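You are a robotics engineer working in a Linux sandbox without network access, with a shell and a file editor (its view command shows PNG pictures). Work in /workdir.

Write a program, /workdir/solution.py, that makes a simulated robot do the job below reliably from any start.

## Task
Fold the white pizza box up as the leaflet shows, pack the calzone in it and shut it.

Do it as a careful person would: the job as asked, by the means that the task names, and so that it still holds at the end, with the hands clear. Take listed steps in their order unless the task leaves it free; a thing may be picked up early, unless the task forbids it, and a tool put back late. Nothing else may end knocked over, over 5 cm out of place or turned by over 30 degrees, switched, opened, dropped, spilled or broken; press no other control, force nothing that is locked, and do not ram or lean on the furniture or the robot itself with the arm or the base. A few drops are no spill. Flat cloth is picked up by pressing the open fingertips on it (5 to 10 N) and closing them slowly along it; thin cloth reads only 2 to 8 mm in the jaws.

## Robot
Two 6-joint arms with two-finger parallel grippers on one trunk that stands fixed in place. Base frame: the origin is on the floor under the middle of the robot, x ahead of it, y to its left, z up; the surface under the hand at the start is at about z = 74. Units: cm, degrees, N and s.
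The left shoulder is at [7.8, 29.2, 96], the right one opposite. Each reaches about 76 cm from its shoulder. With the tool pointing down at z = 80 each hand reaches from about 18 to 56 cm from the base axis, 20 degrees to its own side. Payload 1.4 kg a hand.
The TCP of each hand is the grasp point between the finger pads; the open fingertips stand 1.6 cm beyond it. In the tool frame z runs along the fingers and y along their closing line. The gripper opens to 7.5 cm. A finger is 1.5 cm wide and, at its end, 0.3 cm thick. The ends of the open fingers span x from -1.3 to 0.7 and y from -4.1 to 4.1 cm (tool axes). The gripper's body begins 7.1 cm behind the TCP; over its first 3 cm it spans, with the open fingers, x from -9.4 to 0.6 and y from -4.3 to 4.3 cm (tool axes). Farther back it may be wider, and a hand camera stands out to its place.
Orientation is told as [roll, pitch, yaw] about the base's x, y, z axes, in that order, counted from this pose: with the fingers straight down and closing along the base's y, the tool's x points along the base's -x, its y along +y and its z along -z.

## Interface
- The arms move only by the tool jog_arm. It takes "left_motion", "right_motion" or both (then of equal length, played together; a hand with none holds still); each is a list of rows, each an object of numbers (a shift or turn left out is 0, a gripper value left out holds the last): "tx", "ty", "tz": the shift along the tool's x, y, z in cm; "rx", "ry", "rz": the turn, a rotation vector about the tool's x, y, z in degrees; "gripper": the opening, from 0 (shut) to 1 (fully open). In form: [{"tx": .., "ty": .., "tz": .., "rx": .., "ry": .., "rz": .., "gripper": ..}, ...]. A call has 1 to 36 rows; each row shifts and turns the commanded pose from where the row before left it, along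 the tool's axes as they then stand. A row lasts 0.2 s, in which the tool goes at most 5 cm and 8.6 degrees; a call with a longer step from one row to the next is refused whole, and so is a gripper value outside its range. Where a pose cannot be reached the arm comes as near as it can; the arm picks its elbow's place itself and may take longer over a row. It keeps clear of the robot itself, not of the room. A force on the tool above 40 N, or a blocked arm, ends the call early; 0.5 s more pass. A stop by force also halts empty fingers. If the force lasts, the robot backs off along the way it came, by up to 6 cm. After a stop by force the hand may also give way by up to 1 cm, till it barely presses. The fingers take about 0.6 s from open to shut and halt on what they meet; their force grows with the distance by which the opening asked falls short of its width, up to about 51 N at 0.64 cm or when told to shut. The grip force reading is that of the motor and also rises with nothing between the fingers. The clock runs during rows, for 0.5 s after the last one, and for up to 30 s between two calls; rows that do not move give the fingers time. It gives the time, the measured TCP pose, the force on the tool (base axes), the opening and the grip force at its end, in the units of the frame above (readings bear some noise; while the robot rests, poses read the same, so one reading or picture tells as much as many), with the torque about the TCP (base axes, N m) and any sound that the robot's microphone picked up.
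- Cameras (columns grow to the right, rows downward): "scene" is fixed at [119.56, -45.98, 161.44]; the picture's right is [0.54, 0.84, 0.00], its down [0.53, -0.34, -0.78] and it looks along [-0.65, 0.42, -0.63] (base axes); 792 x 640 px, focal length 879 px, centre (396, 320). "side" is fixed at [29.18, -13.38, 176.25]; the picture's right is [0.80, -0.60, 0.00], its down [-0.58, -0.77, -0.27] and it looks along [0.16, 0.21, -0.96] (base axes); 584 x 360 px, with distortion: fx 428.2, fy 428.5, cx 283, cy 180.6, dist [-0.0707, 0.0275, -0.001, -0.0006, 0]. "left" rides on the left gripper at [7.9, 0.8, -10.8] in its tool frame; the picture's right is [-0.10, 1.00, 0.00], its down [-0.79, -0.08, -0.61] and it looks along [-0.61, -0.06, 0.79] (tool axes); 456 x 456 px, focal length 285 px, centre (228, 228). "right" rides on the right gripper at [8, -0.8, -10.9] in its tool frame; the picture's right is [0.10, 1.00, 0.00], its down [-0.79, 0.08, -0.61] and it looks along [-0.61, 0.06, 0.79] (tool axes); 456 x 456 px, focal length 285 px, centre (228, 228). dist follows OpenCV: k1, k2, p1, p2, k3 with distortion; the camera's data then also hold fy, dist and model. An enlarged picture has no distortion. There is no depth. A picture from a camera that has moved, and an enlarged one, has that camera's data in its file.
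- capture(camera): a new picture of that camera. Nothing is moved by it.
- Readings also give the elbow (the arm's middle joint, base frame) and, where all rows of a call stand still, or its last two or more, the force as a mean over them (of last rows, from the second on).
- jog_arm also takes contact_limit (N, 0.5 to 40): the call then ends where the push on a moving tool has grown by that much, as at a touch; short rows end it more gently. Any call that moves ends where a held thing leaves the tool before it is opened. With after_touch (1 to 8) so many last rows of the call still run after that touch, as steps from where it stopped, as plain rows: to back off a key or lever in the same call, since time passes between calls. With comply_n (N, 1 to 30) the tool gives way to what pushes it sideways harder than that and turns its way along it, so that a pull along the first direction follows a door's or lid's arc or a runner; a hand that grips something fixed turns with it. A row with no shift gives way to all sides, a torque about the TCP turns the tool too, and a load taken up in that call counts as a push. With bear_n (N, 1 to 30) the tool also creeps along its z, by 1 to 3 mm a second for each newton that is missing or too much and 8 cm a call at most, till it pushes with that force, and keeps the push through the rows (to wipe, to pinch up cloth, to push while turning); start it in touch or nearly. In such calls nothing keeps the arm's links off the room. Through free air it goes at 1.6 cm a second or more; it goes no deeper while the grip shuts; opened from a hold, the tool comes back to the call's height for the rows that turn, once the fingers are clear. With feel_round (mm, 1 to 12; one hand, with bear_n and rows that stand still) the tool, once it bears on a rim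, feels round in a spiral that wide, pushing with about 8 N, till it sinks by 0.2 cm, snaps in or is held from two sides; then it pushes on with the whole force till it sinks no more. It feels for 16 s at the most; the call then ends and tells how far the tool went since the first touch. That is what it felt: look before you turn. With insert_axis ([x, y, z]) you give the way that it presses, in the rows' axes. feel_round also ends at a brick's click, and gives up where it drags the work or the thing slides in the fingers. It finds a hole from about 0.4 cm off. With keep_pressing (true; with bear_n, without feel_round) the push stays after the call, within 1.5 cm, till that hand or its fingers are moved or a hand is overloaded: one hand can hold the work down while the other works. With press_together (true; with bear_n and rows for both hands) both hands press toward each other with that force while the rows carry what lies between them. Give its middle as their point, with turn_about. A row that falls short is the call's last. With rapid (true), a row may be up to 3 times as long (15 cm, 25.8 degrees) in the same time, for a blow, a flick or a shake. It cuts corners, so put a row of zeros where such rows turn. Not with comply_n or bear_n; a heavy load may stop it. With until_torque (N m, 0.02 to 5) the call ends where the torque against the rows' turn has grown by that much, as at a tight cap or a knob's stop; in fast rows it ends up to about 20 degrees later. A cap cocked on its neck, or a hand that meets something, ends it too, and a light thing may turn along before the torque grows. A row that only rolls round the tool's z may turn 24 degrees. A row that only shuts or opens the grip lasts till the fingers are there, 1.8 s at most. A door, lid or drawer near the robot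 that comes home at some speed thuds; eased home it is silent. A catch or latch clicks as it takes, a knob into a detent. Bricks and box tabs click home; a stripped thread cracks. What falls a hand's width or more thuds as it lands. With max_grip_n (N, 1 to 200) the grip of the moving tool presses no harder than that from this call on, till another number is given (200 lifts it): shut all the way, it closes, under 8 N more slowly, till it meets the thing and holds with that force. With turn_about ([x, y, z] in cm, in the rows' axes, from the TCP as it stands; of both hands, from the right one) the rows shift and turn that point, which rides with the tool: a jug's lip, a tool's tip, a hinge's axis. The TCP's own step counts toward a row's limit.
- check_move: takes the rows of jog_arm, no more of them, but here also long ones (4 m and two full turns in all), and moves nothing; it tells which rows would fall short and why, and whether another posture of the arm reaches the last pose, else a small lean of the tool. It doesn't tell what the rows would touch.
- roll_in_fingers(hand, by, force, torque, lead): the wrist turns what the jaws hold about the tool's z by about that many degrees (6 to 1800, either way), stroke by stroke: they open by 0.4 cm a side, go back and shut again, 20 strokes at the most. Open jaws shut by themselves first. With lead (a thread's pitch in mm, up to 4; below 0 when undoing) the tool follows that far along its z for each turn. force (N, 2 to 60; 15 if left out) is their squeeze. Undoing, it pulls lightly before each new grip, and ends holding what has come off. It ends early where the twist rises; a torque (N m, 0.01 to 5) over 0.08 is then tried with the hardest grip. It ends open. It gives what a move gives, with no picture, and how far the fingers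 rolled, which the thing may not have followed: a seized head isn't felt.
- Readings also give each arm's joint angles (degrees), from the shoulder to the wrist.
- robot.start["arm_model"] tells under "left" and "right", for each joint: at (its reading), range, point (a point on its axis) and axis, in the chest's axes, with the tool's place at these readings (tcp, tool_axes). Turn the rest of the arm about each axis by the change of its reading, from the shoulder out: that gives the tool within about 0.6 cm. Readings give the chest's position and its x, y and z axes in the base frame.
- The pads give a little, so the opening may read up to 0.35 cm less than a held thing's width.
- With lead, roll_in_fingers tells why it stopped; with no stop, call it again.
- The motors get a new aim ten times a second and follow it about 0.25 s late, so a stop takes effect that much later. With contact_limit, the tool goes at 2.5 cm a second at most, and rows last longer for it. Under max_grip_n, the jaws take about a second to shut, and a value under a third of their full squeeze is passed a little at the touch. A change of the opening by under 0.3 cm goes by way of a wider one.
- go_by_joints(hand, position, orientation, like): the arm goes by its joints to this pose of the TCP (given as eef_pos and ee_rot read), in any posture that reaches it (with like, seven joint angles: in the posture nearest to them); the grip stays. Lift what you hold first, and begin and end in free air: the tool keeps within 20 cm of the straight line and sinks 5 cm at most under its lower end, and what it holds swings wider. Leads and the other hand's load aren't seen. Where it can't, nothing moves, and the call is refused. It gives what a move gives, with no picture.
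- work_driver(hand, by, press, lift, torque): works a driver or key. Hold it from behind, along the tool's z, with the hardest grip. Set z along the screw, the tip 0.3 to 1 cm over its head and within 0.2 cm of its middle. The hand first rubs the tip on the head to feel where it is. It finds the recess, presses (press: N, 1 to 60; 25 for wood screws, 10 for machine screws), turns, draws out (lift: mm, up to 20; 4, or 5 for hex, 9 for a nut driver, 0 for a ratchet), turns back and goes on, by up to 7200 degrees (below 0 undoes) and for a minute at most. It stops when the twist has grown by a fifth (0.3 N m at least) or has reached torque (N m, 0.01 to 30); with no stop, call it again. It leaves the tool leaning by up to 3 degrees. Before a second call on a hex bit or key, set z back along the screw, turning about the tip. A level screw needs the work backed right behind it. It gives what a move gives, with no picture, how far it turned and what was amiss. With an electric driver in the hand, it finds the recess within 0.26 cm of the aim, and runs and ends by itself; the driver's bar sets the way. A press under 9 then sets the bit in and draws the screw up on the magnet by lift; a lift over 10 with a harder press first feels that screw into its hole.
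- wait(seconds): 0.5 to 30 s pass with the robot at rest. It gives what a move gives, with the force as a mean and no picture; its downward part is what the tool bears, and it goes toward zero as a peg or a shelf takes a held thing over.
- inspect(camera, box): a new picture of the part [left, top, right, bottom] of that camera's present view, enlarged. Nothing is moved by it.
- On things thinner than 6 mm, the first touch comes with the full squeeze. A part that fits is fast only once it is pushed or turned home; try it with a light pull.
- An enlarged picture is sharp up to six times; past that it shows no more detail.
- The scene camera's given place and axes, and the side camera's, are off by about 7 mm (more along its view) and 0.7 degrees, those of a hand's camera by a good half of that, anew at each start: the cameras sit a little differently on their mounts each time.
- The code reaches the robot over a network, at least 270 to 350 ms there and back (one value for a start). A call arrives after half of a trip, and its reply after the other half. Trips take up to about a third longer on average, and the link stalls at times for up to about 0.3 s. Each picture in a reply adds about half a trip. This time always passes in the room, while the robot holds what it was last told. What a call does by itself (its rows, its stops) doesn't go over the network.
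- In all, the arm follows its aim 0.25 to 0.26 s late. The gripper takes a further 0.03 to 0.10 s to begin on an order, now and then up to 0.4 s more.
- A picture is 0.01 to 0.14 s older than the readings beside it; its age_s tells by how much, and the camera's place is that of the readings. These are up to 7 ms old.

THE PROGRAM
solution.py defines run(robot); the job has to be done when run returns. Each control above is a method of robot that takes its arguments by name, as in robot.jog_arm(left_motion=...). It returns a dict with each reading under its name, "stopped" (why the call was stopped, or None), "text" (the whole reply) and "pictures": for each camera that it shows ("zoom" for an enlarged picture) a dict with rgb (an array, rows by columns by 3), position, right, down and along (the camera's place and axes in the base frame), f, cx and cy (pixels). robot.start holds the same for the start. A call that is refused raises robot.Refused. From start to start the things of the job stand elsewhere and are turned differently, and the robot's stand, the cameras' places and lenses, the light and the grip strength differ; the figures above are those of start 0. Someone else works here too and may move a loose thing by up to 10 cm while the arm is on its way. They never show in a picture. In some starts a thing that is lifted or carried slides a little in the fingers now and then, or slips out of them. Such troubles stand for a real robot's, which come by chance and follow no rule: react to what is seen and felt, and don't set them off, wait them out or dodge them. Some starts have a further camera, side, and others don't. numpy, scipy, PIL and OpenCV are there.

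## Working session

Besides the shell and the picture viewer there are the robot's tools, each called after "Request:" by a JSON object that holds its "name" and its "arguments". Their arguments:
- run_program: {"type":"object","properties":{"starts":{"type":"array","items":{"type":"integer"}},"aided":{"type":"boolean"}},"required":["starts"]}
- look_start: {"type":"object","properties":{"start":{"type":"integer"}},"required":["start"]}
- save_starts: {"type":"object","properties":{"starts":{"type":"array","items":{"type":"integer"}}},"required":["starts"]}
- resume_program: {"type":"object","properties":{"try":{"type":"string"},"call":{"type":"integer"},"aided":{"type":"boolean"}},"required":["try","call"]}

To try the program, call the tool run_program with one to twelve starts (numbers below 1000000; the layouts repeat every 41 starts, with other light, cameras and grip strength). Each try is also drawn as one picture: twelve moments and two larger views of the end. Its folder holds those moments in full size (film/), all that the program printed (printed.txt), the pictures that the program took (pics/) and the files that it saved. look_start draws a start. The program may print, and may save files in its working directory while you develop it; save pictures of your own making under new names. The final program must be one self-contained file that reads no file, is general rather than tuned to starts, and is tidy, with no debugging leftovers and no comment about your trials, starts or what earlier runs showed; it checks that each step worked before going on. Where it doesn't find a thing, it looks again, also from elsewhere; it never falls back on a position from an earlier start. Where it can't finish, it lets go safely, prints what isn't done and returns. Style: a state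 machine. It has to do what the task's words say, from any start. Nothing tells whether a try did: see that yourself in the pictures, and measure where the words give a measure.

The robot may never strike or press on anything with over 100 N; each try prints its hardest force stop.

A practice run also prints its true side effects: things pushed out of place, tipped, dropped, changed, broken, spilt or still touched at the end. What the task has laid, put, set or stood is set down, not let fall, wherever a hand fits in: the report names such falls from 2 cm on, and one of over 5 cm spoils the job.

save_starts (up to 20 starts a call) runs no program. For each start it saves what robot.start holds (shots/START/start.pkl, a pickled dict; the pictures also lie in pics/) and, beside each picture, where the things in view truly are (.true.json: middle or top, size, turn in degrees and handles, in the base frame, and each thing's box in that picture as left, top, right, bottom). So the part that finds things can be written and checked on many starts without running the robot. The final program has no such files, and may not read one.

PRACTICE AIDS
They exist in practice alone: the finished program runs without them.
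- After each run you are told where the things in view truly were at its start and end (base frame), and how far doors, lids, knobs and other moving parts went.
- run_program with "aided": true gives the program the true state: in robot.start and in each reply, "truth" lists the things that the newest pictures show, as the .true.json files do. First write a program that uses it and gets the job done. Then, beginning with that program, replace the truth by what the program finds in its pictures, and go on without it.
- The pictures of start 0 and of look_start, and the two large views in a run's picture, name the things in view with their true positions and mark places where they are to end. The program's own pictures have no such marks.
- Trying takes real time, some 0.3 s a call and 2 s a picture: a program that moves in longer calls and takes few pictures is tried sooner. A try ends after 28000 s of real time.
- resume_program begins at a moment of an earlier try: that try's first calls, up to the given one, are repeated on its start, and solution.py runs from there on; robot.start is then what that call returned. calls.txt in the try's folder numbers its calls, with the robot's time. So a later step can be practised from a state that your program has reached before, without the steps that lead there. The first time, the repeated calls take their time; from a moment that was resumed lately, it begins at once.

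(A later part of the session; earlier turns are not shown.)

```bash
cd /workdir; ./lg 1 130 | sed 's/  */ /g'; ls runs/077*/pics | grep zoom | tail -2
```

```text
== 077_start63
 carry
 aim 1v err(0.5 -0.0 0.2) r c0.0 z(-0.0 -0.0 -1.0) d(0.5 0.0 -0.0)
 look 4v box(35.5 -9.9 -28.3) fw=50 wt=3 iw=41 ls=85 lfe=93 lbe=94 rs=76 rfe=92 rbe=93
 carry
 aim 1v err(0.4 -0.2 0.1) r c0.0 z(0.0 0.0 -1.0) d(0.1 -0.2 0.0)
 look 4v err(0.3 -0.1 -0.4) box(35.4 -10.0 -28.2) rs=84
 aim 1v err(0.4 -0.1 0.1) l c0.5 z(0.3 -0.1 -0.9) d(0.1 -0.1 0.1)
 aim 1v err(0.4 0.1 -0.7) r c0.1 z(-0.4 0.4 -0.8) d(0.1 0.2 0.0)
 382 goal(-4.5 -17.0 8.7) at(-4.5 -17.1 8.8) f(0 0 0) F(-1 -0 2) w4.54 fw50 wt3 iw41 ls85 rs84 b(34.8 -10.4 -28.9)
 387 goal(-4.6 -7.6 6.1) at(-4.8 -7.6 6.0) f(-0 2 -3) F(-1 -3 2) w5.22 fw91 wt11 iw68 ls84 rs84 b(34.8 -10.4 -28.9)
 389 goal(-4.6 -7.4 5.4) at(-4.6 -7.3 5.0) f(-0 2 -6) F(-3 -3 3) w5.22 fw91 wt13 iw84 ls84 rs84 b(34.8 -10.4 -28.9)
 391 goal(-4.6 -7.6 4.6) at(-4.4 -7.1 3.8) f(-0 2 -8) F(-2 -1 2) w5.22 fw91 wt13 iw101 ls84 rs84 b(34.8 -10.4 -28.9)
 393 goal(-4.6 -7.8 3.9) at(-3.7 -7.2 2.3) f(-0 2 -10) F(5 1 1) w5.15 fw78 wt3 iw90 ls85 rs84 b(34.8 -10.4 -28.9)
 395 goal(-4.6 -6.5 2.0) at(-3.6 -7.7 1.1) f(0 0 -12) F(-4 -4 11) w5.12 fw77 wt9 iw102 ls85 rs84 b(34.8 -10.4 -28.9)
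 397 goal(-4.7 -6.5 2.0) at(-3.7 -7.8 1.0) f(0 0 -15) F(-2 -3 14) w5.09 fw78 wt9 iw102 ls85 rs85 b(34.9 -10.4 -28.9)
 399 goal(-4.7 -6.6 2.0) at(-3.6 -7.8 1.0) f(0 0 -18) F(-1 -2 14) w5.06 fw77 wt9 iw103 ls85 rs85 b(34.9 -10.4 -28.9)
 401 goal(-4.7 -6.5 2.0) at(-3.7 -7.8 1.0) f(0 0 -18) F(-0 -2 14) w5.06 fw77 wt9 iw103 ls85 rs85 b(34.9 -10.4 -28.7)
 403 goal(-4.7 -6.5 2.0) at(-3.7 -7.8 1.0) f(0 0 -18) F(-0 -3 14) w5.06 fw77 wt9 iw103 ls85 rs85 b(34.9 -10.4 -28.7)
 405 goal(-4.7 -8.6 2.1) at(-3.6 -8.1 1.1) f(0 0 -4) F(-0 3 3) w5.06 fw74 wt9 iw103 ls85 rs85 b(34.9 -10.4 -28.7)
 407 goal(-4.7 -8.6 1.6) at(-3.7 -8.2 1.2) f(0 0 -6) F(-2 1 7) w5.09 fw73 wt9 iw103 ls85 rs85 b(34.9 -10.4 -28.7)
 409 goal(-4.7 -8.6 1.6) at(-3.7 -8.2 1.2) f(0 0 -12) F(-1 2 14) w5.09 fw73 wt9 iw103 ls85 rs85 b(34.9 -10.4 -28.8)
 411 goal(-4.7 -8.6 1.6) at(-3.7 -8.3 1.2) f(0 0 -18) F(-1 1 20) w5.09 fw73 wt9 iw104 ls86 rs86 b(34.9 -10.4 -28.8)
 413 goal(-4.7 -8.6 1.6) at(-4.0 -8.6 1.0) f(0 0 -24) F(-0 -0 25) w5.09 fw73 wt10 iw104 ls86 rs86 b(34.9 -10.4 -28.8)
 416 goal(-5.0 -8.9 9.6) at(-3.6 -7.6 7.4) f(0 0 0) F(1 3 -11) w5.06 fw52 wt7 iw105 ls85 rs84 b(35.2 -10.1 -28.0) tilt20
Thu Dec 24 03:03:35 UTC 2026
462_zoom.json
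462_zoom.png
```

```bash
cd /workdir; wc -l src/*.py; cat solution.py; cat dev.py
```

```text
    81 src/a_base.py
   155 src/b_arm.py
   103 src/c_box.py
   137 src/d_hands.py
   229 src/e_plan.py
   202 src/f_work.py
   306 src/g_folds.py
   233 src/h_see.py
   277 src/i_eyes.py
   239 src/j_work.py
   332 src/k_job.py
  2294 total
import sys; sys.path.insert(0,'/workdir')
from dev import *
def run(robot):
    s,state=resumed(robot,'074_start63',353); s.FIX=True; s.spy.capture(camera='scene'); hands=s.hands
    for n in ('left side','right side'):
        s.carry(s.carry_plans([s.box],[n])); s.look(s.box.folded({n:86}),[n])
    traced(s,FRONT+['left side','right side'])
    hand,path,_=s.begin(partial(front_stroke,ways=roll_ways)); box=s.box
    s.come_down(hand,path); s.on=False
    hands.move(hand,path[2:4],1.0)
    hands.track({hand:path[4:6]},6); s.on=True
    for p in path[6:-1]: hands.move(hand,[p]*2,1.5)
    wall=path[-1]
    try:
      for down,grip in ((12,7),(15,12),(18,20),(18,30),(18,40)):
        w=hands.opening(hand)
        if w<1.4: break
        hands.move(hand,[wall._replace(tip=box.middle+box.u*((wall.tip-box.middle)@box.u)+box.v*(-9.3+w/2)+Z*max(2,hands.pose(hand)[0][2]-TABLE-1),gap=0,force=-Z*down)]*7,max_grip_n=grip)
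      hands.move(hand,[wall._replace(tip=wall.tip+Z*.5,gap=0,force=-Z*4)]*5,max_grip_n=25)
      for down in (6,12,18,24):
        hands.move(hand,[wall._replace(gap=0,force=-Z*down,spot=HEEL)]*5,max_grip_n=6)
        if hands.clicks>1: break
    except Trouble as t: print(t)
    s.spy.inspect(camera='scene',box=[50,300,450,630])
    hands.move(hand,[wall._replace(gap=3,force=NO_FORCE,tip=wall.tip+Z)]*4+[wall._replace(gap=3,force=NO_FORCE,tip=wall.tip+Z*8)],max_grip_n=200)
import os
os.environ['OMP_NUM_THREADS']=os.environ['OPENBLAS_NUM_THREADS']='1'
import builtins, pickle, time, traceback, glob
from core import *
import core
cv2.setNumThreads(1)
np.set_printoptions(suppress=True,precision=2,linewidth=200)
def print(*a):
    with open('log.txt','a') as f: builtins.print(*a,file=f)
core.print=print
def short(k): return ''.join(w[0] for w in k.split())
def vec(v,n=1): return '('+' '.join(f'{x:.{n}f}' for x in v)+')'
class Spy:
    def __init__(s,robot): s.r=robot; s.start=robot.start; s.Refused=robot.Refused; s.truth={}; s.n=0; s.pics=0; s.take(robot.start)
    def take(s,r):
        for t in r.get('truth') or []: s.truth[t['name'].replace('white pizza box ','').replace('white pizza ','')]=t
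    def __getattr__(s,k):
        if k.startswith('__'): raise AttributeError(k)
        def f(**a):
            r=getattr(s.r,k)(**a); s.n+=1; s.take(r); s.pics+=len(r.get('pictures') or {})
            extra=[l[:200] for l in r['text'].split('\n') if l and not l.startswith(('time','left_','right_','chest','stops so far')) and 'joints allow' not in l]
            if extra and k in('jog_arm','wait'): print('  !!',s.n,extra)
            return r
        return f
class Stop(Exception): pass
class Dev(Job):
    FIX=False; STOP=None; LIMIT=3400; TROUBLES=99; SHARE=9
    def __init__(s,robot,start=None):
        s.spy=Spy(robot)
        if start: s.spy.start=start
        else: pickle.dump({k:({c:{**p,'rgb':np.zeros(p['rgb'].shape[:2]+(0,),np.uint8)} for c,p in v.items()} if k=='pictures' else v) for k,v in robot.start.items()},open('start.pkl','wb'))
        super().__init__(s.spy); s.gauge=np.zeros(3); s.taken=[]; s.t0=time.process_time(); s.shown={}; s.count=Counter()
        view_of=s.eyes.view_of
        def noted(camera,picture,blocks):
            v=view_of(camera,picture,blocks); s.taken.append(dict(camera=camera,pic=s.spy.pics,reply={k:x for k,x in s.hands.reply.items() if k.endswith(('angles','width'))},blocks=blocks)); return v
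        s.eyes.view_of=noted
        for name in STATES: setattr(s,name,s.wrapped(name,getattr(s,name)))
    KEEP=('box','leaflet','board','edge','strokes','contents','gauge','interrupted')
    def wrapped(s,name,f):
        def g():
            if name!='recover' and s.edge is not None:
                s.dump('state',dict(call=s.spy.n,state=name,errors=s.eyes.errors,aim=s.hands.aim,goal=s.hands.goal,**{k:getattr(s,k) for k in s.KEEP}))
            s.count[name]+=1
            if name==s.STOP or s.hands.reply['time']>s.LIMIT or s.count['recover']>s.TROUBLES or s.count[name]>STATES[name][1]*s.SHARE+1: raise Stop
            if (name,s.spy.n)!=getattr(s,'last',None): print(f"#{s.spy.n} t{s.hands.reply['time']:.0f} cpu{time.process_time()-s.t0:.0f} {name.upper()}")
            r=f()
            if name in('survey','calibrate') and s.box is not None:
                t=s.true(); print('  ',r,'box',vec(numbers_of(s.box)[:3]),'leaf',s.leaflet,'board',s.board,'edge',s.edge and (round(bearing(s.edge[0])),round(s.edge[1],1)))
                s.dump('views',dict(kind=name,taken=s.taken,true=t and numbers_of(t))); s.taken=[]
                if t and name=='calibrate':
                    s.gauge=numbers_of(s.box)[:3]-numbers_of(t)[:3]; print('   gauge',s.gauge)
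                if name=='calibrate':
                    for c,e in s.eyes.errors.items(): print('   ',c,vec(e))
            return r
        return g
    def dump(s,file,x):
        with open(file+'.pkl','ab') as f: pickle.dump(x,f)
    def true(s):
        t=s.spy.truth
        if 'box' not in t: return None
        b=t['box']; yaw=b['yaw']
        if 'front wall' in t and 'back wall' in t and abs(b['tilt'])<3:
            y=bearing(np.array(t['back wall']['pivot'])-t['front wall']['pivot'])-90
            if abs(wrap(y-yaw))<1: yaw=y
        return Box(b['centre'],yaw,{k:v['now'] for k,v in t.items() if 'now' in v})
    def report(s,kind,expected,loose,extra=''):
        t=s.true(); n=len(s.taken)
        s.dump('views',dict(kind=kind,call=s.spy.n,taken=s.taken,expected=numbers_of(expected),loose=loose,got=numbers_of(s.box),true=t and numbers_of(t),gauge=s.gauge,errors=s.eyes.errors)); s.taken=[]
        A=(t or s.box).angles; line=f'   {kind} {n}v'; bad=False
        if t:
            d=numbers_of(s.box)-numbers_of(t); d[:3]-=s.gauge; d[2]=wrap(d[2]); e=dict(zip(NAMES[1:],d[3:])); e['inner wall']+=e.pop('wall top')
            bad=np.abs(d[:2]).max()>1 or abs(d[2])>3 or max(map(abs,e.values()))>10
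            line+=f' err{vec(d[:3])}'*bool(np.abs(d[:2]).max()>.25 or abs(d[2])>.8)+''.join(f' E{short(k)}{v:+.0f}' for k,v in e.items() if abs(v)>3.5)+' BAD'*bool(bad)+f" tilt{s.spy.truth['box']['tilt']}"*(s.spy.truth['box']['tilt']>1)
        if kind=='look':
            line+=f' box{vec(numbers_of(s.box)[:3])} '+' '.join(f'{short(k)}={v:.0f}' for k,v in A.items() if abs(v-s.shown.get(k,0))>2.5 or k in loose); s.shown={k:v if abs(v-s.shown.get(k,0))>2.5 or k in loose else s.shown.get(k,0) for k,v in A.items()}
        print(line+extra)
        if bad and s.FIX: s.box=box_from(numbers_of(t)+np.r_[s.gauge,np.zeros(14)])
    def look(s,expected,loose=()):
        try: super().look(expected,loose)
        finally: s.report('look',expected,loose)
    def aim(s,plan,ways):
        was=s.box; path=None
        try: path=super().aim(plan,ways); return path
        finally: s.report('aim',was,(),f' {plan.hand[0]} c{plan.cost:.1f} z{vec(plan.path[1].axes[:,2]@was.axes)}'+(f' d{vec(path[1].tip-plan.path[1].tip)}' if path else ''))
    def better_place(s,rate):
        t=time.process_time(); r=super().better_place(rate)
        if r: print(f"   goal {vec(numbers_of(r)[:3])} {time.process_time()-t:.0f}s")
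        return r
    def carry(s,p): print('   carry'); super().carry(p)
    def slide(s,p): print('   slide'); super().slide(p)
    def see_calzone(s,views,near,span):
        c=super().see_calzone(views,near,span); t=s.spy.truth.get('calzone')
        s.dump('views',dict(kind='calzone',call=s.spy.n,taken=s.taken,near=near,span=span,true=t,errors=s.eyes.errors)); s.taken=[]
        print('   calzone',c and vec(np.r_[c.foot,c.yaw]),t and (t['centre'],t['yaw'])); return c
    def go(s,state='survey'):
        try: s.run(state)
        except Stop: print('STOPPED')
        except Exception: print(traceback.format_exc())
        print(f"END t{s.hands.reply['time']:.0f} cpu{time.process_time()-s.t0:.0f} calls {s.spy.n} pics {s.spy.pics}")
def records(file):
    with open(file,'rb') as f:
        while True:
            try: yield pickle.load(f)
            except EOFError: return
def resumed(robot,folder,call,cls=Dev):
    folder=glob.glob(f'/workdir/runs/{folder}*')[0]; st=pickle.load(open(folder+'/start.pkl','rb')); pickle.dump(st,open('start.pkl','wb'))
    r=[r for r in records(folder+'/state.pkl') if r['call']==call][0]
    s=cls(robot,st); s.spy.n=call; s.hands.note(robot.start if 'left_joint angles' in robot.start else s.spy.wait(seconds=.5))
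    for k in s.KEEP: setattr(s,k,r[k])
    s.eyes.errors=r['errors']; s.eyes.relax([]); s.hands.aim=r['aim']; s.hands.goal=r['goal']
    return s,r['state']
def traced(s,keys,hand=None,camera='scene'):
    """Print true angles after each move."""
    hands=s.hands; play=hands.play; s.on=False
    def g(paths,*a,**k):
        r=play(paths,*a,**k)
        if s.on:
            s.spy.capture(camera=camera); t=s.true(); h=hand or list(paths)[0]; p=paths[list(paths)[0]][-1]
            loc=lambda x:vec((x-t.middle-np.r_[s.gauge[:2],0])@t.axes)
            print(f"  {s.spy.n} goal{loc(p.tip)} at{loc(hands.pose(h)[0])} f{vec(hands.goal[h].force@t.axes,0)} F{vec(np.array(hands.reply[h+'_contact_force'])@t.axes,0)} w{hands.opening(h):.2f} "+' '.join(f'{short(k)}{t.angles[k]:.0f}' for k in keys)+f" b{vec(numbers_of(t)[:3])}"+f" tilt{s.spy.truth['box']['tilt']}"*(s.spy.truth['box']['tilt']>0.5))
        return r
    hands.play=g
    down=s.come_down
    def d(*a): s.on=True; down(*a)
    s.come_down=d
    unpin=s.unpin
    def u(): s.on=False; unpin()
    s.unpin=u
```

```bash
cd /workdir; cat src/a_base.py src/c_box.py src/d_hands.py
```

```text
"""Folds the pizza box as the leaflet shows, packs the calzone in it and shuts it."""
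import itertools
from collections import Counter, namedtuple
from contextlib import suppress
from copy import copy
from functools import cached_property, partial

import cv2
import numpy as np
from scipy.sparse import coo_matrix
from scipy.sparse.csgraph import dijkstra
from scipy.spatial.transform import Rotation

TABLE = 74.0
X, Y, Z = np.eye(3)
HANDS = ('left', 'right')
OTHER = {'left': 'right', 'right': 'left'}


class Trouble(Exception):
    """A step could not be carried out as planned."""


# ---------------------------------------------------------------- geometry

def unit(v):
    v = np.asarray(v, float)
    return v / (np.linalg.norm(v, axis=-1, keepdims=True) + 1e-12)


def sin(degrees):
    return np.sin(np.radians(degrees))


def cos(degrees):
    return np.cos(np.radians(degrees))


def bearing(v):
    return np.degrees(np.arctan2(v[..., 1], v[..., 0]))


def level(degrees):
    """The level unit vector with this bearing."""
    return np.stack([cos(degrees), sin(degrees), np.zeros(np.shape(degrees))], -1)


def wrap(degrees, period=360):
    return (degrees + period / 2) % period - period / 2


def turn(axis, degrees):
    """Rotation matrices about one axis, for one angle or an array of them."""
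    x, y, z = unit(axis)
    cross = np.array([[0, -z, y], [z, 0, -x], [-y, x, 0]])
    degrees = np.asarray(degrees, float)[..., None, None]
    return np.eye(3) + sin(degrees) * cross + (1 - cos(degrees)) * (cross @ cross)


def from_vector(degrees):
    return Rotation.from_rotvec(np.radians(degrees)).as_matrix()


def to_vector(matrix):
    return np.degrees(Rotation.from_matrix(matrix).as_rotvec())


def apply(matrix, v):
    return (matrix @ np.asarray(v, float)[..., None])[..., 0]


def inverse(matrix):
    return np.swapaxes(matrix, -1, -2)


def tool(along, closing):
    """Tool axes with the fingers along one direction, closing as nearly as possible along another."""
    z = unit(along)
    x = unit(np.cross(closing, z))
    z = np.broadcast_to(z, x.shape)
    return np.stack([x, np.cross(z, x), z], -1)


# ---------------------------------------------------------------- the box

CARD = 0.3
SIDES = {'left': -1, 'right': 1}
ENDS = {'front': -1, 'back': 1}
# A panel hangs on its parent at a point, reaches out from it in a direction and has an outline. All are
# given in the flat blank: from the middle of the base, u to the right and v toward the lid.
Panel = namedtuple('Panel', 'parent hinge out outline')
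Block = namedtuple('Block', 'middle axes half')


def blank_panels():
    def whole(half):
        return half + [(-u, v) for u, v in reversed(half)]

    panels = {
        'base': Panel(None, (0, 0), (0, -1), whole([(8.65, -9.15), (8.65, 9.15)])),
        'front wall': Panel('base', (0, -9.15), (0, -1), whole([(8.82, -14.46), (8.82, -9.15)])),
        'wall top': Panel('front wall', (0, -14.46), (0, -1), whole([(8.42, -15.12), (8.42, -14.46)])),
        'inner wall': Panel('wall top', (0, -15.12), (0, -1), whole(
            [(3.0, -20.37), (3.25, -20.7), (6.3, -20.7), (6.55, -20.37), (8.13, -20.37), (8.42, -15.12)])),
        'back wall': Panel('base', (0, 9.15), (0, 1), whole([(8.7, 9.15), (8.7, 14.46)])),
        'lid': Panel('back wall', (0, 14.46), (0, 1), whole([(8.33, 14.46), (8.33, 31.79)])),
        'lid flap': Panel('lid', (0, 31.79), (0, 1), whole([(7.7, 31.85), (6.56, 36.25)]))}
    wing = [(8.2, 15.0), (9.03, 15.15), (10.07, 15.83), (11.03, 16.94), (11.9, 18.4), (12.74, 19.95), (12.74, 29.4),
            (8.2, 31.2)]
    ear = [(9.05, 8.82), (13.83, 8.82), (13.83, 12.8), (12.85, 14.8), (9.05, 14.8)]
    for side, s in SIDES.items():
        panels[f'{side} side'] = Panel('base', (8.65 * s, 0), (s, 0),
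                                       [(8.65 * s, -8.9), (13.98 * s, -8.9), (13.98 * s, 8.9), (8.65 * s, 8.9)][::s])
        panels[f'{side} lid wing'] = Panel('lid', (8.2 * s, 24.5), (s, 0), [(u * s, v) for u, v in wing][::s])
        for end, e in ENDS.items():
            panels[f'{side} {end} ear'] = Panel(f'{side} side', (8.65 * s, 8.82 * e), (0, e),
                                                [(u * s, v * e) for u, v in ear][::s * e])
    return {name: Panel(p.parent, np.r_[p.hinge, 0.0], np.r_[p.out, 0.0], np.array([(u, v, 0) for u, v in p.outline]))
            for name, p in panels.items()}


PANELS = blank_panels()


def width(name):
    """How far a panel reaches from its crease."""
    panel = PANELS[name]
    return ((panel.outline - panel.hinge) @ panel.out).max()


def carried_by(name):
    """A panel and all that hang on it."""
    return [name] + [other for child, p in PANELS.items() if p.parent == name for other in carried_by(child)]


class Box:
    """Where the box lies, and by how many degrees each crease is folded."""

    def __init__(self, middle, yaw, angles=None):
        self.middle, self.yaw = np.array([middle[0], middle[1], TABLE]), float(yaw)
        self.angles = {**dict.fromkeys(PANELS, 0.0), **(angles or {})}
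        self.axes = turn(Z, yaw)
        self.u, self.v = self.axes[:, 0], self.axes[:, 1]
        self.frames = {'base': (self.axes, self.middle + Z * CARD / 2)}

    def folded(self, angles):
        return Box(self.middle, self.yaw, {**self.angles, **angles})

    def rim(self):
        """Points all along the panels' edges."""
        outlines = [self.outline(name) for name in PANELS]
        return np.concatenate([np.linspace(a, b, int(np.linalg.norm(b - a) / 2.5) + 1, endpoint=False)
                               for outline in outlines for a, b in zip(outline, np.roll(outline, 1, 0))])

    def at(self, u, v, height=0.0):
        return self.middle + apply(self.axes, np.stack(np.broadcast_arrays(u, v, height), -1))

    def frame(self, name):
        """The turn and the shift that take a panel's middle plane from the flat blank to the room."""
        if name not in self.frames:
            panel = PANELS[name]
            axes, shift = self.frame(panel.parent)
            fold = turn((panel.out[1], -panel.out[0], 0), self.angles[name])
            self.frames[name] = axes @ fold, shift + axes @ (panel.hinge - fold @ panel.hinge)
        return self.frames[name]

    def crease(self, name):
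        """A point on a panel's crease, the way it points when flat, and the way it folds."""
        axes, shift = self.frame(PANELS[name].parent)
        return shift + axes @ PANELS[name].hinge, axes @ PANELS[name].out, axes[:, 2]

    def outline(self, name):
        axes, shift = self.frame(name)
        return shift + PANELS[name].outline @ axes.T

    def blocks(self, without=()):
        """The panels that stand off the table, as things to keep clear of."""
        blocks = []
        for name, panel in PANELS.items():
            if name not in without and self.outline(name)[:, 2].max() > TABLE + 1.8:
                axes, shift = self.frame(name)
                low, high = panel.outline.min(0), panel.outline.max(0)
                blocks.append(Block(shift + axes @ (low + high) / 2, axes, (high - low + Z * CARD) / 2))
        return blocks


# ---------------------------------------------------------------- moving the hands

# The point between the fingertips, the tool's axes, the opening, the force to press with and the spot that presses.
Pose = namedtuple('Pose', 'tip axes gap force spot', defaults=[FINGERTIPS])
FULL_GRIP = 200
SLIPPED = 'left the tool'


def between(a, b, share):
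    axes = a.axes @ from_vector(to_vector(a.axes.T @ b.axes) * share)
    return Pose(a.tip + (b.tip - a.tip) * share, axes, b.gap, a.force + (b.force - a.force) * share, b.spot)


def tcp(tip, axes):
    return tip - TIP * axes[..., 2]


class Hands:
    """Takes the fingertips along paths in the room, allowing for the arms' errors and their give."""

    def __init__(self, robot):
        self.robot, self.reply, self.clicks = robot, robot.start, 0
        self.arms = {hand: Arm(robot.start, hand) for hand in HANDS}
        self.aim, self.goal = {}, {}
        for hand in HANDS:
            self.settle(hand, self.opening(hand))

    def note(self, reply):
        if 'left_joint angles' in reply:
            self.reply = reply
        self.clicks += sum(line.count('click') for line in reply['text'].splitlines() if line.startswith('heard'))
        return reply

    def read(self, hand):
        return self.arms[hand].angles(self.reply[f'{hand}_joint angles'])

    def joints(self, hand):
        return self.read(hand) + self.arms[hand].error(self.read(hand))

    def pose(self, hand):
        return self.arms[hand].pose(self.joints(hand))

    def opening(self, hand):
        return self.reply[f'{hand}_grip_width']

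    def shells(self, hand):
        return self.arms[hand].shells(self.joints(hand), self.opening(hand), self.goal[hand].force)

    def settle(self, hand, gap=None):
        """Take the place where a free hand has come to rest as the one that it is told to be at."""
        self.aim[hand] = self.arms[hand].pose(self.read(hand))
        self.goal[hand] = Pose(*self.pose(hand), self.goal[hand].gap if gap is None else gap, NO_FORCE)

    def wait(self, seconds):
        for part in np.diff(np.r_[np.arange(0, seconds, 30), seconds]):
            self.note(self.robot.wait(seconds=float(max(part, 0.5))))

    def play(self, paths, pace=3.0, **options):
        """Take one hand or both through lists of poses, at up to pace cm a row. Tells why they stopped short."""
        last = {hand: self.goal[hand] for hand in paths}
        steps = {hand: [] for hand in paths}
        for poses in zip(*paths.values()):
            count = max(self.rows_for(last[hand], pose, pace) for hand, pose in zip(paths, poses))
            for hand, pose in zip(paths, poses):
                steps[hand] += [between(last[hand], pose, k / count) for k in range(1, count + 1)]
                last[hand] = pose
        rows = self.rows(steps)
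        self.goal.update(last)
        for first in range(0, len(rows[next(iter(rows))]), 36):
            reply = self.note(self.robot.jog_arm(
                **{f'{hand}_motion': rows[hand][first:first + 36] for hand in rows}, **options))
            trouble = reply['stopped'] or ('out of reach' if 'out of reach' in reply['text'] else None)
            if trouble:
                for hand in paths:
                    self.settle(hand, self.opening(hand))
                return trouble
        return None

    def move(self, hand, path, pace=3.0, **options):
        trouble = self.play({hand: path}, pace, **options)
        if trouble and SLIPPED in trouble:
            trouble = self.play({hand: path[-1:]}, pace, **options)
        if trouble and SLIPPED not in trouble:
            raise Trouble(f'the {hand} hand was stopped: {trouble}')

    def track(self, paths, most=8.0, pace=1.5, free=NO_FORCE, **options):
        """Follow paths against a load, pushing the harder (by up to most N) the more the fingertips lag.

        Along the direction free the paths' own force is kept. Gives each hand's lag at the end.
        """
        across = np.eye(3) - np.outer(free, free)
        extra, lags = dict.fromkeys(paths, NO_FORCE), {}
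        for poses in zip(*paths.values()):
            for _ in range(3):
                trouble = self.play({hand: [pose._replace(force=pose.force + extra[hand])]
                                     for hand, pose in zip(paths, poses)}, pace, **options)
                if trouble and SLIPPED not in trouble:
                    raise Trouble(f'a hand was stopped: {trouble}')
                for hand, pose in zip(paths, poses):
                    lags[hand] = across @ (pose.tip - self.pose(hand)[0])
                    push = extra[hand] + 0.7 * np.linalg.solve(self.arms[hand].give(self.joints(hand)), lags[hand])
                    push = across @ push
                    extra[hand] = push * min(1, most / (np.linalg.norm(push) + 1e-9))
                self.trace(poses, lags, extra)
                if max(np.linalg.norm(lag) for lag in lags.values()) < 0.55:
                    break
        return lags

    def trace(self, poses, lags, extra):
        pass

    @staticmethod
    def rows_for(a, b, pace):
        shift = max(np.linalg.norm(b.tip - a.tip), np.linalg.norm(tcp(b.tip, b.axes) - tcp(a.tip, a.axes)))
        swing = np.linalg.norm(to_vector(a.axes.T @ b.axes))
        return int(max(shift / pace, swing / min(8, 3.5 * pace), np.linalg.norm(b.force - a.force) / 4)) + 1

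    def command(self, hand, pose):
        arm = self.arms[hand]
        return Pose(*arm.pose(arm.told(arm.solve(pose.tip, pose.axes)[0], pose.force, pose.spot)), pose.gap, NO_FORCE)

    def rows(self, steps):
        rows = {hand: [] for hand in steps}
        aims = {hand: [self.command(hand, pose) for pose in poses] for hand, poses in steps.items()}
        for poses in zip(*aims.values()):
            begin = {hand: Pose(*self.aim[hand], 0, NO_FORCE) for hand in steps}
            count = max(self.rows_for(begin[hand], pose, 4.8) for hand, pose in zip(steps, poses))
            for hand, pose in zip(steps, poses):
                for k in range(1, count + 1):
                    (tip, axes), new = self.aim[hand], between(begin[hand], pose, k / count)
                    step = np.r_[axes.T @ (tcp(new.tip, new.axes) - tcp(tip, axes)), to_vector(axes.T @ new.axes),
                                 np.clip(pose.gap / JAWS, 0, 1)]
                    rows[hand].append(dict(zip(('tx', 'ty', 'tz', 'rx', 'ry', 'rz', 'gripper'), step.round(4).tolist())))
                    self.aim[hand] = new.tip, new.axes
        return rows
```

```bash
cd /workdir; cat src/g_folds.py
```

```text
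# ---------------------------------------------------------------- strokes on the card

HEEL_TILT = 24


def ray(out, fold, degrees):
    """The way that a panel points from its crease when it is folded so far."""
    degrees = np.asarray(degrees, float)[..., None]
    return out * cos(degrees) + fold * sin(degrees)


def pinch_ways(box, name, places=(0, -3, 3)):
    """One fingertip presses on the card while the other pinches a flat panel's edge up, which breaks its crease."""
    hinge, out, _ = box.crease(name)
    along = np.cross(out, Z)
    rolls = np.array([-3, -3, -3, -3, 0, 15, 30, 45, 45, 45, 0])
    rises = np.array([HOVER, 2, 0, 0, 0, 0, 0, 0, 0.5, 2.5, HOVER])
    forces = -Z * np.array([0, 0, 0, 18, 18, 18, 18, 18, 0, 0, 0])[:, None]
    tips, axes, cost = [], [], []
    for place, tilt, flip in itertools.product(places, range(-40, 41, 10), (1, -1)):
        upright = tool(leaning(along, tilt), out * flip)
        middle = hinge + along * place + out * (width(name) + 0.6 - JAWS / 2) + Z * 0.75 * abs(sin(tilt))
        inner = middle - out * JAWS / 2 + Z * CARD / 2
        rolled = turn(along, np.maximum(rolls, 0) * (rises < HOVER))
        tips.append(inner + apply(rolled, middle - inner) + Z * rises[:, None] + out * np.r_[[0] * 9, 1, 2][:, None])
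        axes.append(turn(along, rolls) @ upright)
        cost.append((tilt / 25) ** 2 + (place / 5) ** 2)
    return Ways(np.array(tips), np.array(axes), np.full(len(rolls), JAWS), forces, np.array(cost))


def sweep_ways(box, name, top, push, places=(0, -3, 3)):
    """Shut fingers take the raised edge of a panel up on their flank, and then over its crease with their tip."""
    hinge, out, _ = box.crease(name)
    edge, begin = width(name), box.angles[name]
    axes = attitudes((15, 25, 35, 45, 55))
    wedge = overhang(axes, -out)
    axes, wedge = axes[wedge > 0], wedge[wedge > 0]
    angles = np.r_[[begin] * 4, np.arange(begin, top - 8, 13), top]
    rays, normals = ray(out, Z, angles), ray(out, Z, angles + 90)
    flank = np.maximum(angles, 90 - wedge[:, None])
    facing = ray(out, Z, flank + 90)
    lap = np.clip(edge * sin(begin) - 0.45 - bulge(axes, -Z), 0.3, 1.2)[:, None] + 0 * angles
    tips = hinge + rays * edge - ray(out, Z, flank) * lap[..., None] - normals * CARD / 2
    tips = tips - facing * bulge(axes[:, None], facing)[..., None]
    tips[:, :4] += out * np.array([1.8, 1.8, 1.3, 0.3])[:, None] + Z * np.array([HOVER - 1, 2, 0, 0])[:, None]
    forces = normals * np.interp(angles, (begin, begin + 20), (1, push))[:, None]
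    forces = (forces - rays * np.interp(angles, (35, 80), (2.0, 0))[:, None]) * (np.arange(len(angles)) > 3)[:, None]
    tips = tips + (np.cross(out, Z) * np.array(places)[:, None])[:, None, None]
    cost = ((wedge - 10) / 15) ** 2 + (lean_of(axes) / 45) ** 2 + (np.array(places)[:, None] / 5) ** 2
    return Ways(tips.reshape(-1, len(forces), 3), np.tile(axes, (len(places), 1, 1))[:, None], np.zeros(len(forces)),
                forces, cost.ravel())


def ear_ways(box, name, top=158, push=2.0):
    """A fingertip takes an ear round low down, where its push does not tip the side wall over."""
    hinge, out, fold = box.crease(name)
    up = np.cross(out, fold) * np.sign(np.cross(out, fold)[2])
    angles = np.r_[[min(box.angles[name], 60)] * 3, np.linspace(min(box.angles[name], 60), top, 11), top, top]
    backs = np.r_[2.2, 2.2, 1.6, [0] * 11, 1.5, 2.5]
    normals, rays = ray(out, fold, angles + 90), ray(out, fold, angles)
    contact = hinge + rays * 4.4 + up * 1.5
    contact[:, 2] = TABLE + np.maximum(contact[:, 2] - TABLE - 0.3, 1.2) + np.r_[HOVER, 2.5, [0] * 12, 0.5, HOVER - 1]
    base = attitudes((0, 15, 30, 45), 8, 12)[:, None]
    wanted = np.interp(angles, (60, 100, 130), (-18, -12, 0))
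    tilt = np.zeros((len(base), len(angles)))
    spindles = np.cross(-up, normals)
    for _ in range(4):
        axes = Rotation.from_rotvec(np.radians(tilt)[..., None].reshape(-1, 1) * np.tile(spindles, (len(base), 1)))
        axes = axes.as_matrix().reshape(tilt.shape + (3, 3)) @ base
        tilt = np.maximum(tilt + wanted - overhang(axes, normals), 0)
    behind = CARD / 2 + backs + bulge(axes, normals) + 3.8 * np.tan(np.radians(np.maximum(-overhang(axes, normals), 0)))
    tips = contact - normals * behind[..., None] + Z * bulge(axes, -Z)[..., None]
    forces = normals * push * (backs == 0)[:, None]
    cost = (lean_of(axes).max(1) / 40) ** 2 + (tilt.max(1) / 40) ** 2
    cost += (np.minimum(overhang(axes, normals), 0) ** 2).mean(1) / 12 ** 2
    return Ways(tips, axes, np.zeros(len(angles)), forces, cost)


def seat_ways(box, name):
    """The jaws take an ear and push it down to the base, which draws its side wall upright."""
    side = PANELS[name].parent
    stops = [box.folded({side: angle}) for angle in [box.angles[side]] * 3 + [91] * 4]
    spot = PANELS[name].hinge + PANELS[side].out * 3.3 + PANELS[name].out * 4.0
    tips = np.array([shift + axes @ spot for axes, shift in (stop.frame(name) for stop in stops)])
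    tips += Z * np.array([HOVER - 2.5, 0, 0, 0, 0, 0, HOVER - 2.5])[:, None]
    across = box.frame(name)[0][:, 2]
    choices = list(itertools.product(range(-40, 41, 10), (-15, 0, 15), (1, -1)))
    axes = np.array([tool(-Z, across * flip) @ turn(Y, tilt) @ turn(X, lean) for tilt, lean, flip in choices])
    cost = np.array([(tilt / 30) ** 2 + (lean / 12) ** 2 for tilt, lean, _ in choices])
    return Ways(np.tile(tips, (len(axes), 1, 1)), axes[:, None], np.array([3, 3, 0, 0, 0, 2.5, 2.5]),
                -Z * np.array([0, 0, 0, 7, 0, 0, 0])[:, None], cost)


def inner_edge(box, wall, top, inner):
    """The middle of the inner wall's edge, with the three front creases folded so far."""
    axes, shift = box.folded({'front wall': wall, 'wall top': top, 'inner wall': inner}).frame('inner wall')
    return shift + axes @ [0, -20.37, -CARD / 2]


def bend_of(box):
    return box.angles['wall top'] + box.angles['inner wall']


def raise_ways(box, places=(0, -3, 3)):
    """Shut fingers wedge in deep under the inner wall and lift the front wall by it.

    Then they push on close to the wall top, so that its crease is the one that gives.
    """
    wall, top, inner = (box.angles[name] for name in carried_by('front wall'))
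    stages = [(wall, top, inner)] * 4 + [(wall, top + 5, max(inner + 5, 39 - top))]
    stages += [(angle, top + 10, max(inner + 10, np.interp(angle, (0, 22), (34, 50)) - top))
               for angle in (6, 13, 22, 35, 50, 65, 80, 92) if angle > wall + 3]
    lifted = len(stages)
    stages += [(92, angle, stages[-1][2]) for angle in np.linspace(stages[-1][1], 102 - stages[-1][2], 5)[1:]]
    walls, slopes = np.array(stages)[:, 0], np.sum(stages, 1)
    axes = attitudes((15, 25, 35, 45, 55))
    wedge = overhang(axes, box.v)
    axes, wedge = axes[wedge > 8], wedge[wedge > 8]
    flank = np.maximum(slopes, 90 - wedge[:, None])
    facing = ray(-box.v, Z, flank + 90)
    edges = np.array([inner_edge(box, *stage) for stage in stages])
    lap = (edges[:, 2] - TABLE - 0.5 - bulge(axes, -Z)[:, None]) / sin(np.minimum(flank, 90))
    tips = edges - ray(-box.v, Z, flank) * np.minimum(lap, 4.0)[..., None]
    tips -= facing * bulge(axes[:, None], facing)[..., None]
    tips[:, :4] += -box.v * np.array([1.8, 1.8, 1.3, 0.3])[:, None] + Z * np.array([HOVER, 2, 0, 0])[:, None]
    forces = ray(-box.v, Z, walls + 110) * np.interp(walls, (0, 13), (2, 4.5))[:, None]
    forces[:5], forces[lifted:] = 0, ray(-box.v, Z, slopes[lifted:] + 80) * np.array([10, 13, 14, 14])[:, None]
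    tips = tips + (box.u * np.array(places)[:, None])[:, None, None]
    cost = ((wedge - 22) / 15) ** 2 + (lean_of(axes) / 45) ** 2 + (np.array(places)[:, None] / 5) ** 2
    return Ways(tips.reshape(-1, len(forces), 3), np.tile(axes, (len(places), 1, 1))[:, None], np.zeros(len(forces)),
                forces, cost.ravel())


def roll_ways(box):
    """One finger rolls the inner wall over the ears and down; then the other closes in on the front wall.

    The hand works near one end of the wall and is tilted, so that its heel comes down on the other end at last.
    """
    flank = max(box.angles['front wall'] + bend_of(box), 80)
    touch = inner_edge(box, *(box.angles[name] for name in carried_by('front wall'))) - ray(-box.v, Z, flank) * 2.3
    clear = touch - ray(-box.v, Z, flank + 90) * 2.2
    # The leading fingertip's v and height, the lean of the tool, the opening, and the push inward and downward.
    vs, heights, leans, gaps, inward, downward = np.array([
        (-9.0, 7.8, 28, 4.5, 1.5, 0), (-7.0, 7.6, 26, 4.5, 2, 1), (-5.4, 7.0, 20, 5.2, 2, 3), (-5.1, 6.0, 14, 5.2, 2, 6),
        (-5.3, 4.9, 8, 5.2, 2, 8), (-5.7, 4.0, 3, 4.8, 2, 10), (-8.3, 1.6, 0, 1, 0, 10)]).T
    leads = np.concatenate([[clear + Z * 5, clear + Z * 2, clear, touch], box.at(0, vs, heights)])
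    leans, gaps = np.r_[[leans[0]] * 4, leans], np.r_[[gaps[0]] * 4, gaps]
    closing = ray(box.v, Z, leans)
    forces = np.concatenate([np.zeros((4, 3)), box.v * inward[:, None] - Z * downward[:, None]])
    tips = leads - closing * gaps[:, None] / 2
    return Ways(np.array([tips + box.u * 5 * s for s in (1, -1)]),
                np.array([tool(leaning(box.v, leans), -closing * s) @ turn(Y, HEEL_TILT) for s in (1, -1)]),
                gaps, forces, np.zeros(2))


def spots_on(box, us, vs, best, more=()):
    us, vs = np.array(list(itertools.product(us, vs)) + list(more)).T
    return pin_ways(box.at(us, vs, CARD), (np.hypot(us - best[0], vs - best[1]) / 8) ** 2)


def pinch(box, name):
    hinge, out, _ = box.crease(name)
    return Stroke(box, pinch_ways(box, name), None, carried_by(name), (), hinge + out * np.array([[-2], [width(name) + 1]]))


def side_sweep(box, name, top):
    s = PANELS[name].out[0]
    return Stroke(box, sweep_ways(box, name, top, 5), spots_on(box, [s, -s, -3 * s], [-5, 0, 5], (-2 * s, 0)),
                  carried_by(name), (), box.at(np.array([-5, 5]), 0))


def ear_sweep(box, name):
    side = PANELS[name].parent
    s, e = PANELS[side].out[0], PANELS[name].out[1]
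    pins = spots_on(box, [-4.5, 0, 4.5], [-5 * e, 0, 4 * e], (0, 0), [(-4 * s, 12 * e), (-4, -12 * e), (4, -12 * e)])
    return Stroke(box, ear_ways(box, name), pins, carried_by(side), (), box.at(np.array([-5, 5]), 0))


def front_stroke(box, ways):
    touched = carried_by('front wall') + ['left front ear', 'right front ear']
    if ways is roll_ways:
        touched += ['left side', 'right side']
    return Stroke(box, ways(box), spots_on(box, [-4, 0, 4], [1, 3, 5], (0, 2)), touched, (), box.at(np.array([-5, 5]), 0))


def seat(box, side):
    return Stroke(box, seat_ways(box, f'{side} front ear'), None, carried_by(f'{side} side'), (), box.at(np.array([-5, 5]), -8))


def lid_sweep(box, name, top):
    out = PANELS[name].out
    middle = PANELS[name].hinge - out * 9.5
    spots = [(middle + out * a + np.cross(out, Z) * b)[:2] for a in (-3, 0, 1.5) for b in (-4, 0, 4)]
    pins = spots_on(box, [], [], middle[:2], spots)
    return Stroke(box, sweep_ways(box, name, top, 5), pins, [name], (), box.at(*np.array([middle, PANELS[name].hinge]).T))


def lid_stages(box, slopes):
    """The box with its lid at these slopes: the back wall rises first, then the lid's own crease gives."""
    wall, lid = box.angles['back wall'], box.angles['lid']
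    return [box.folded({'back wall': min(slope - lid, 90), 'lid': max(lid, slope - 90)})
            for slope in np.maximum(slopes, wall + lid)]


def slope_of(box):
    return box.angles['back wall'] + box.angles['lid']


def hoist_ways(box, top=58):
    """The jaws take a standing wing and lift the lid by it; the wing turns between the pads."""
    slopes = np.maximum(np.r_[0, 0, 0, np.linspace(0, top, 7)[1:], top, top], slope_of(box))
    stages = lid_stages(box, slopes)
    gaps = np.r_[3, 3, [0] * 7, 2.5, 2.5]
    tips, axes, cost = [], [], []
    for side, far, first, last, flip in itertools.product(SIDES, (21.5, 24), range(-40, 21, 15), range(-20, 31, 10), (1, -1)):
        frames = [stage.frame(f'{side} lid wing') for stage in stages]
        poses = np.array([tool(leaning(box.v, lean), normal[:, 2] * flip) for lean, (normal, _) in
                          zip(np.interp(slopes, (0, top), (first, last)), frames)])
        way = np.array([shift + normal @ [10.2 * SIDES[side], far, 0] for normal, shift in frames])
        way[0] += Z * (HOVER - 1)
        way[-1] -= poses[-1][:, 2] * 4
        tips.append(way)
        axes.append(poses)
        cost.append((first / 35) ** 2 + (last / 60) ** 2)
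    ways = Ways(np.array(tips), np.array(axes), gaps, np.zeros((len(slopes), 3)), np.array(cost))
    return clear_of(ways, [stage.blocks(['left lid wing', 'right lid wing']) for stage in stages], 0)


# The slope of the lid; v and height of the tucking fingertip; how far up its flank the flap's edge lies; its push.
TUCK = np.array([(154, -11.4, 6.9, 2, 0), (154, -10.0, 6.9, 3, 1), (154, -8.5, 6.9, 2, 2), (155, -7.3, 6.9, 1.5, 2),
                 (159, -7.2, 6.8, 0.6, 2), (163, -7.1, 6.7, 0, 2), (166, -7.3, 6.6, 0, 2), (170, -7.6, 6.6, 0, 1.5),
                 (172, -10.5, 7.2, 0, 0), (176, -12, 8, 0, 0), (180, -13, 10, 0, 0), (180, -13, 12, 0, 0)])


def push_ways(box, places=(0, -3, 3)):
    """Shut fingers come from behind the lid and push it shut, with their flank on its edge and then with their tip."""
    begin = slope_of(box)
    slopes = np.r_[[begin] * 3, np.arange(begin, TUCK[0, 0] - 4, 10), TUCK[0, 0], TUCK[:, 0]]
    edges = np.array([shift + axes @ [0, 31.79, -CARD / 2] for axes, shift in
                      (stage.frame('lid') for stage in lid_stages(box, slopes))])
    axes = attitudes((15, 25, 35, 45, 55))
    wedge = overhang(axes, -box.v)
    axes, wedge = axes[wedge > 10], wedge[wedge > 10]
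    flank = np.maximum(slopes, 90 - wedge[:, None])
    facing = ray(box.v, Z, flank + 90)
    tips = edges - ray(box.v, Z, flank) * np.minimum(edges[:, 2:] - TABLE - 1.2, 3.5) - facing * bulge(axes[:, None], facing)[..., None]
    tips[:, :3] += box.v * np.array([3.5, 3, 1.2])[:, None] + Z * np.array([8, 0, 0])[:, None]
    tips[:, -1] += Z * 7
    forces = ray(box.v, Z, slopes + 90) * np.r_[0, 0, 0, 0, [1.2] * (len(slopes) - 6), 6, 0][:, None]
    tips = tips + (box.u * np.array(places)[:, None])[:, None, None]
    cost = ((wedge - 30) / 25) ** 2 + (lean_of(axes) / 45) ** 2 + (np.array(places)[:, None] / 4) ** 2
    return Ways(tips.reshape(-1, len(forces), 3), np.tile(axes, (len(places), 1, 1))[:, None], np.zeros(len(forces)),
                forces, cost.ravel())


def tuck_ways(box):
    """Shut fingertips back the front wall while the lid comes over; then their flank bends its flap in behind that wall."""
    _, vs, heights, laps, pushes = np.r_[[(0, -13.5, 10.5, 0, 0), (0, -12.3, 3.2, 0, 0), (0, -9.9, 3.2, 0, 0),
                                          (0, -9.4, 3.2, 0, 0)], TUCK].T
    axes = attitudes((15, 25, 35, 45, 55))
    wedge = overhang(axes, box.v)
    axes, wedge = axes[(wedge > 8) & (wedge < 32)], wedge[(wedge > 8) & (wedge < 32)]
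    ahead = laps * np.tan(np.radians(wedge))[:, None] - bulge(axes, box.v)[:, None]
    return Ways(box.at(0, vs + ahead, heights), axes[:, None], np.zeros(len(vs)), box.v * pushes[:, None],
                ((wedge - 20) / 12) ** 2 + (lean_of(axes) / 45) ** 2)


def hoist(box):
    return Stroke(box, hoist_ways(box), spots_on(box, [-4, 0, 4], [-4, -1, 2], (0, -1)), carried_by('lid'), (),
                  box.at(np.array([-5, 5]), 0), lid_stages(box, [65])[0].blocks())


def shut(box):
    return Stroke(box, push_ways(box), tuck_ways(box), carried_by('lid'), (), box.at(np.array([-5, 5]), 0),
                  box.blocks(carried_by('front wall')))


BOARD = 1.2
# Where the calzone lies: the middle of its underside, and the bearing of its length.
Lie = namedtuple('Lie', 'foot yaw')


def pick_ways(calzone):
    """The jaws come down on both long sides of the calzone, and lift it."""
    choices = np.array(list(itertools.product((0, -1.5, 1.5), (0, -12, 12), range(-60, 61, 10), range(-24, 25, 6), (0, 180))))
    place, skew, tilt, lean, flip = choices.T
    axes = turn(Z, calzone.yaw + skew) @ turn(X, lean) @ turn(Y, tilt) @ turn(Z, flip) @ DOWN
    low = 0.35 + JAWS / 2 * np.abs(axes[:, 2, 1]) + 0.75 * np.abs(axes[:, 2, 0])
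    tips = calzone.foot + level(calzone.yaw) * place[:, None] + Z * low[:, None] + axes[..., 2] * [0.8, 0.8, 0]
    back = unit(Z - axes[..., 2])
    tips = np.stack([tips + back * 7.5, tips + back * 3, tips, tips + back * 8], 1)
    cost = (place / 2) ** 2 + (skew / 14) ** 2 + (tilt / 45) ** 2 + (lean / 9) ** 2
    return Ways(tips, axes[:, None], np.full(4, JAWS), np.zeros((4, 3)), cost)


def put_ways(box, grip, calzone):
    """The calzone, which lay there when it was gripped so, goes down on the base in any direction."""
    rolls = turn(Z, np.arange(0, 360, 10))
    spots = box.at(0, np.array([0, -1.2, 1.2]), CARD)
    tips = spots[:, None] + apply(rolls, grip.tip - calzone.foot)
    tips = tips[:, :, None] + Z * np.array([9.5, 2, 0, 0, 9.5])[:, None]
    axes = np.tile(rolls @ grip.axes, (len(spots), 1, 1))[:, None]
    return Ways(tips.reshape(-1, 5, 3), axes, np.array([5.5, 5.5, 5.5, JAWS, JAWS]), np.zeros((5, 3)),
                np.repeat([0, 0.5, 0.5], len(rolls)))
```

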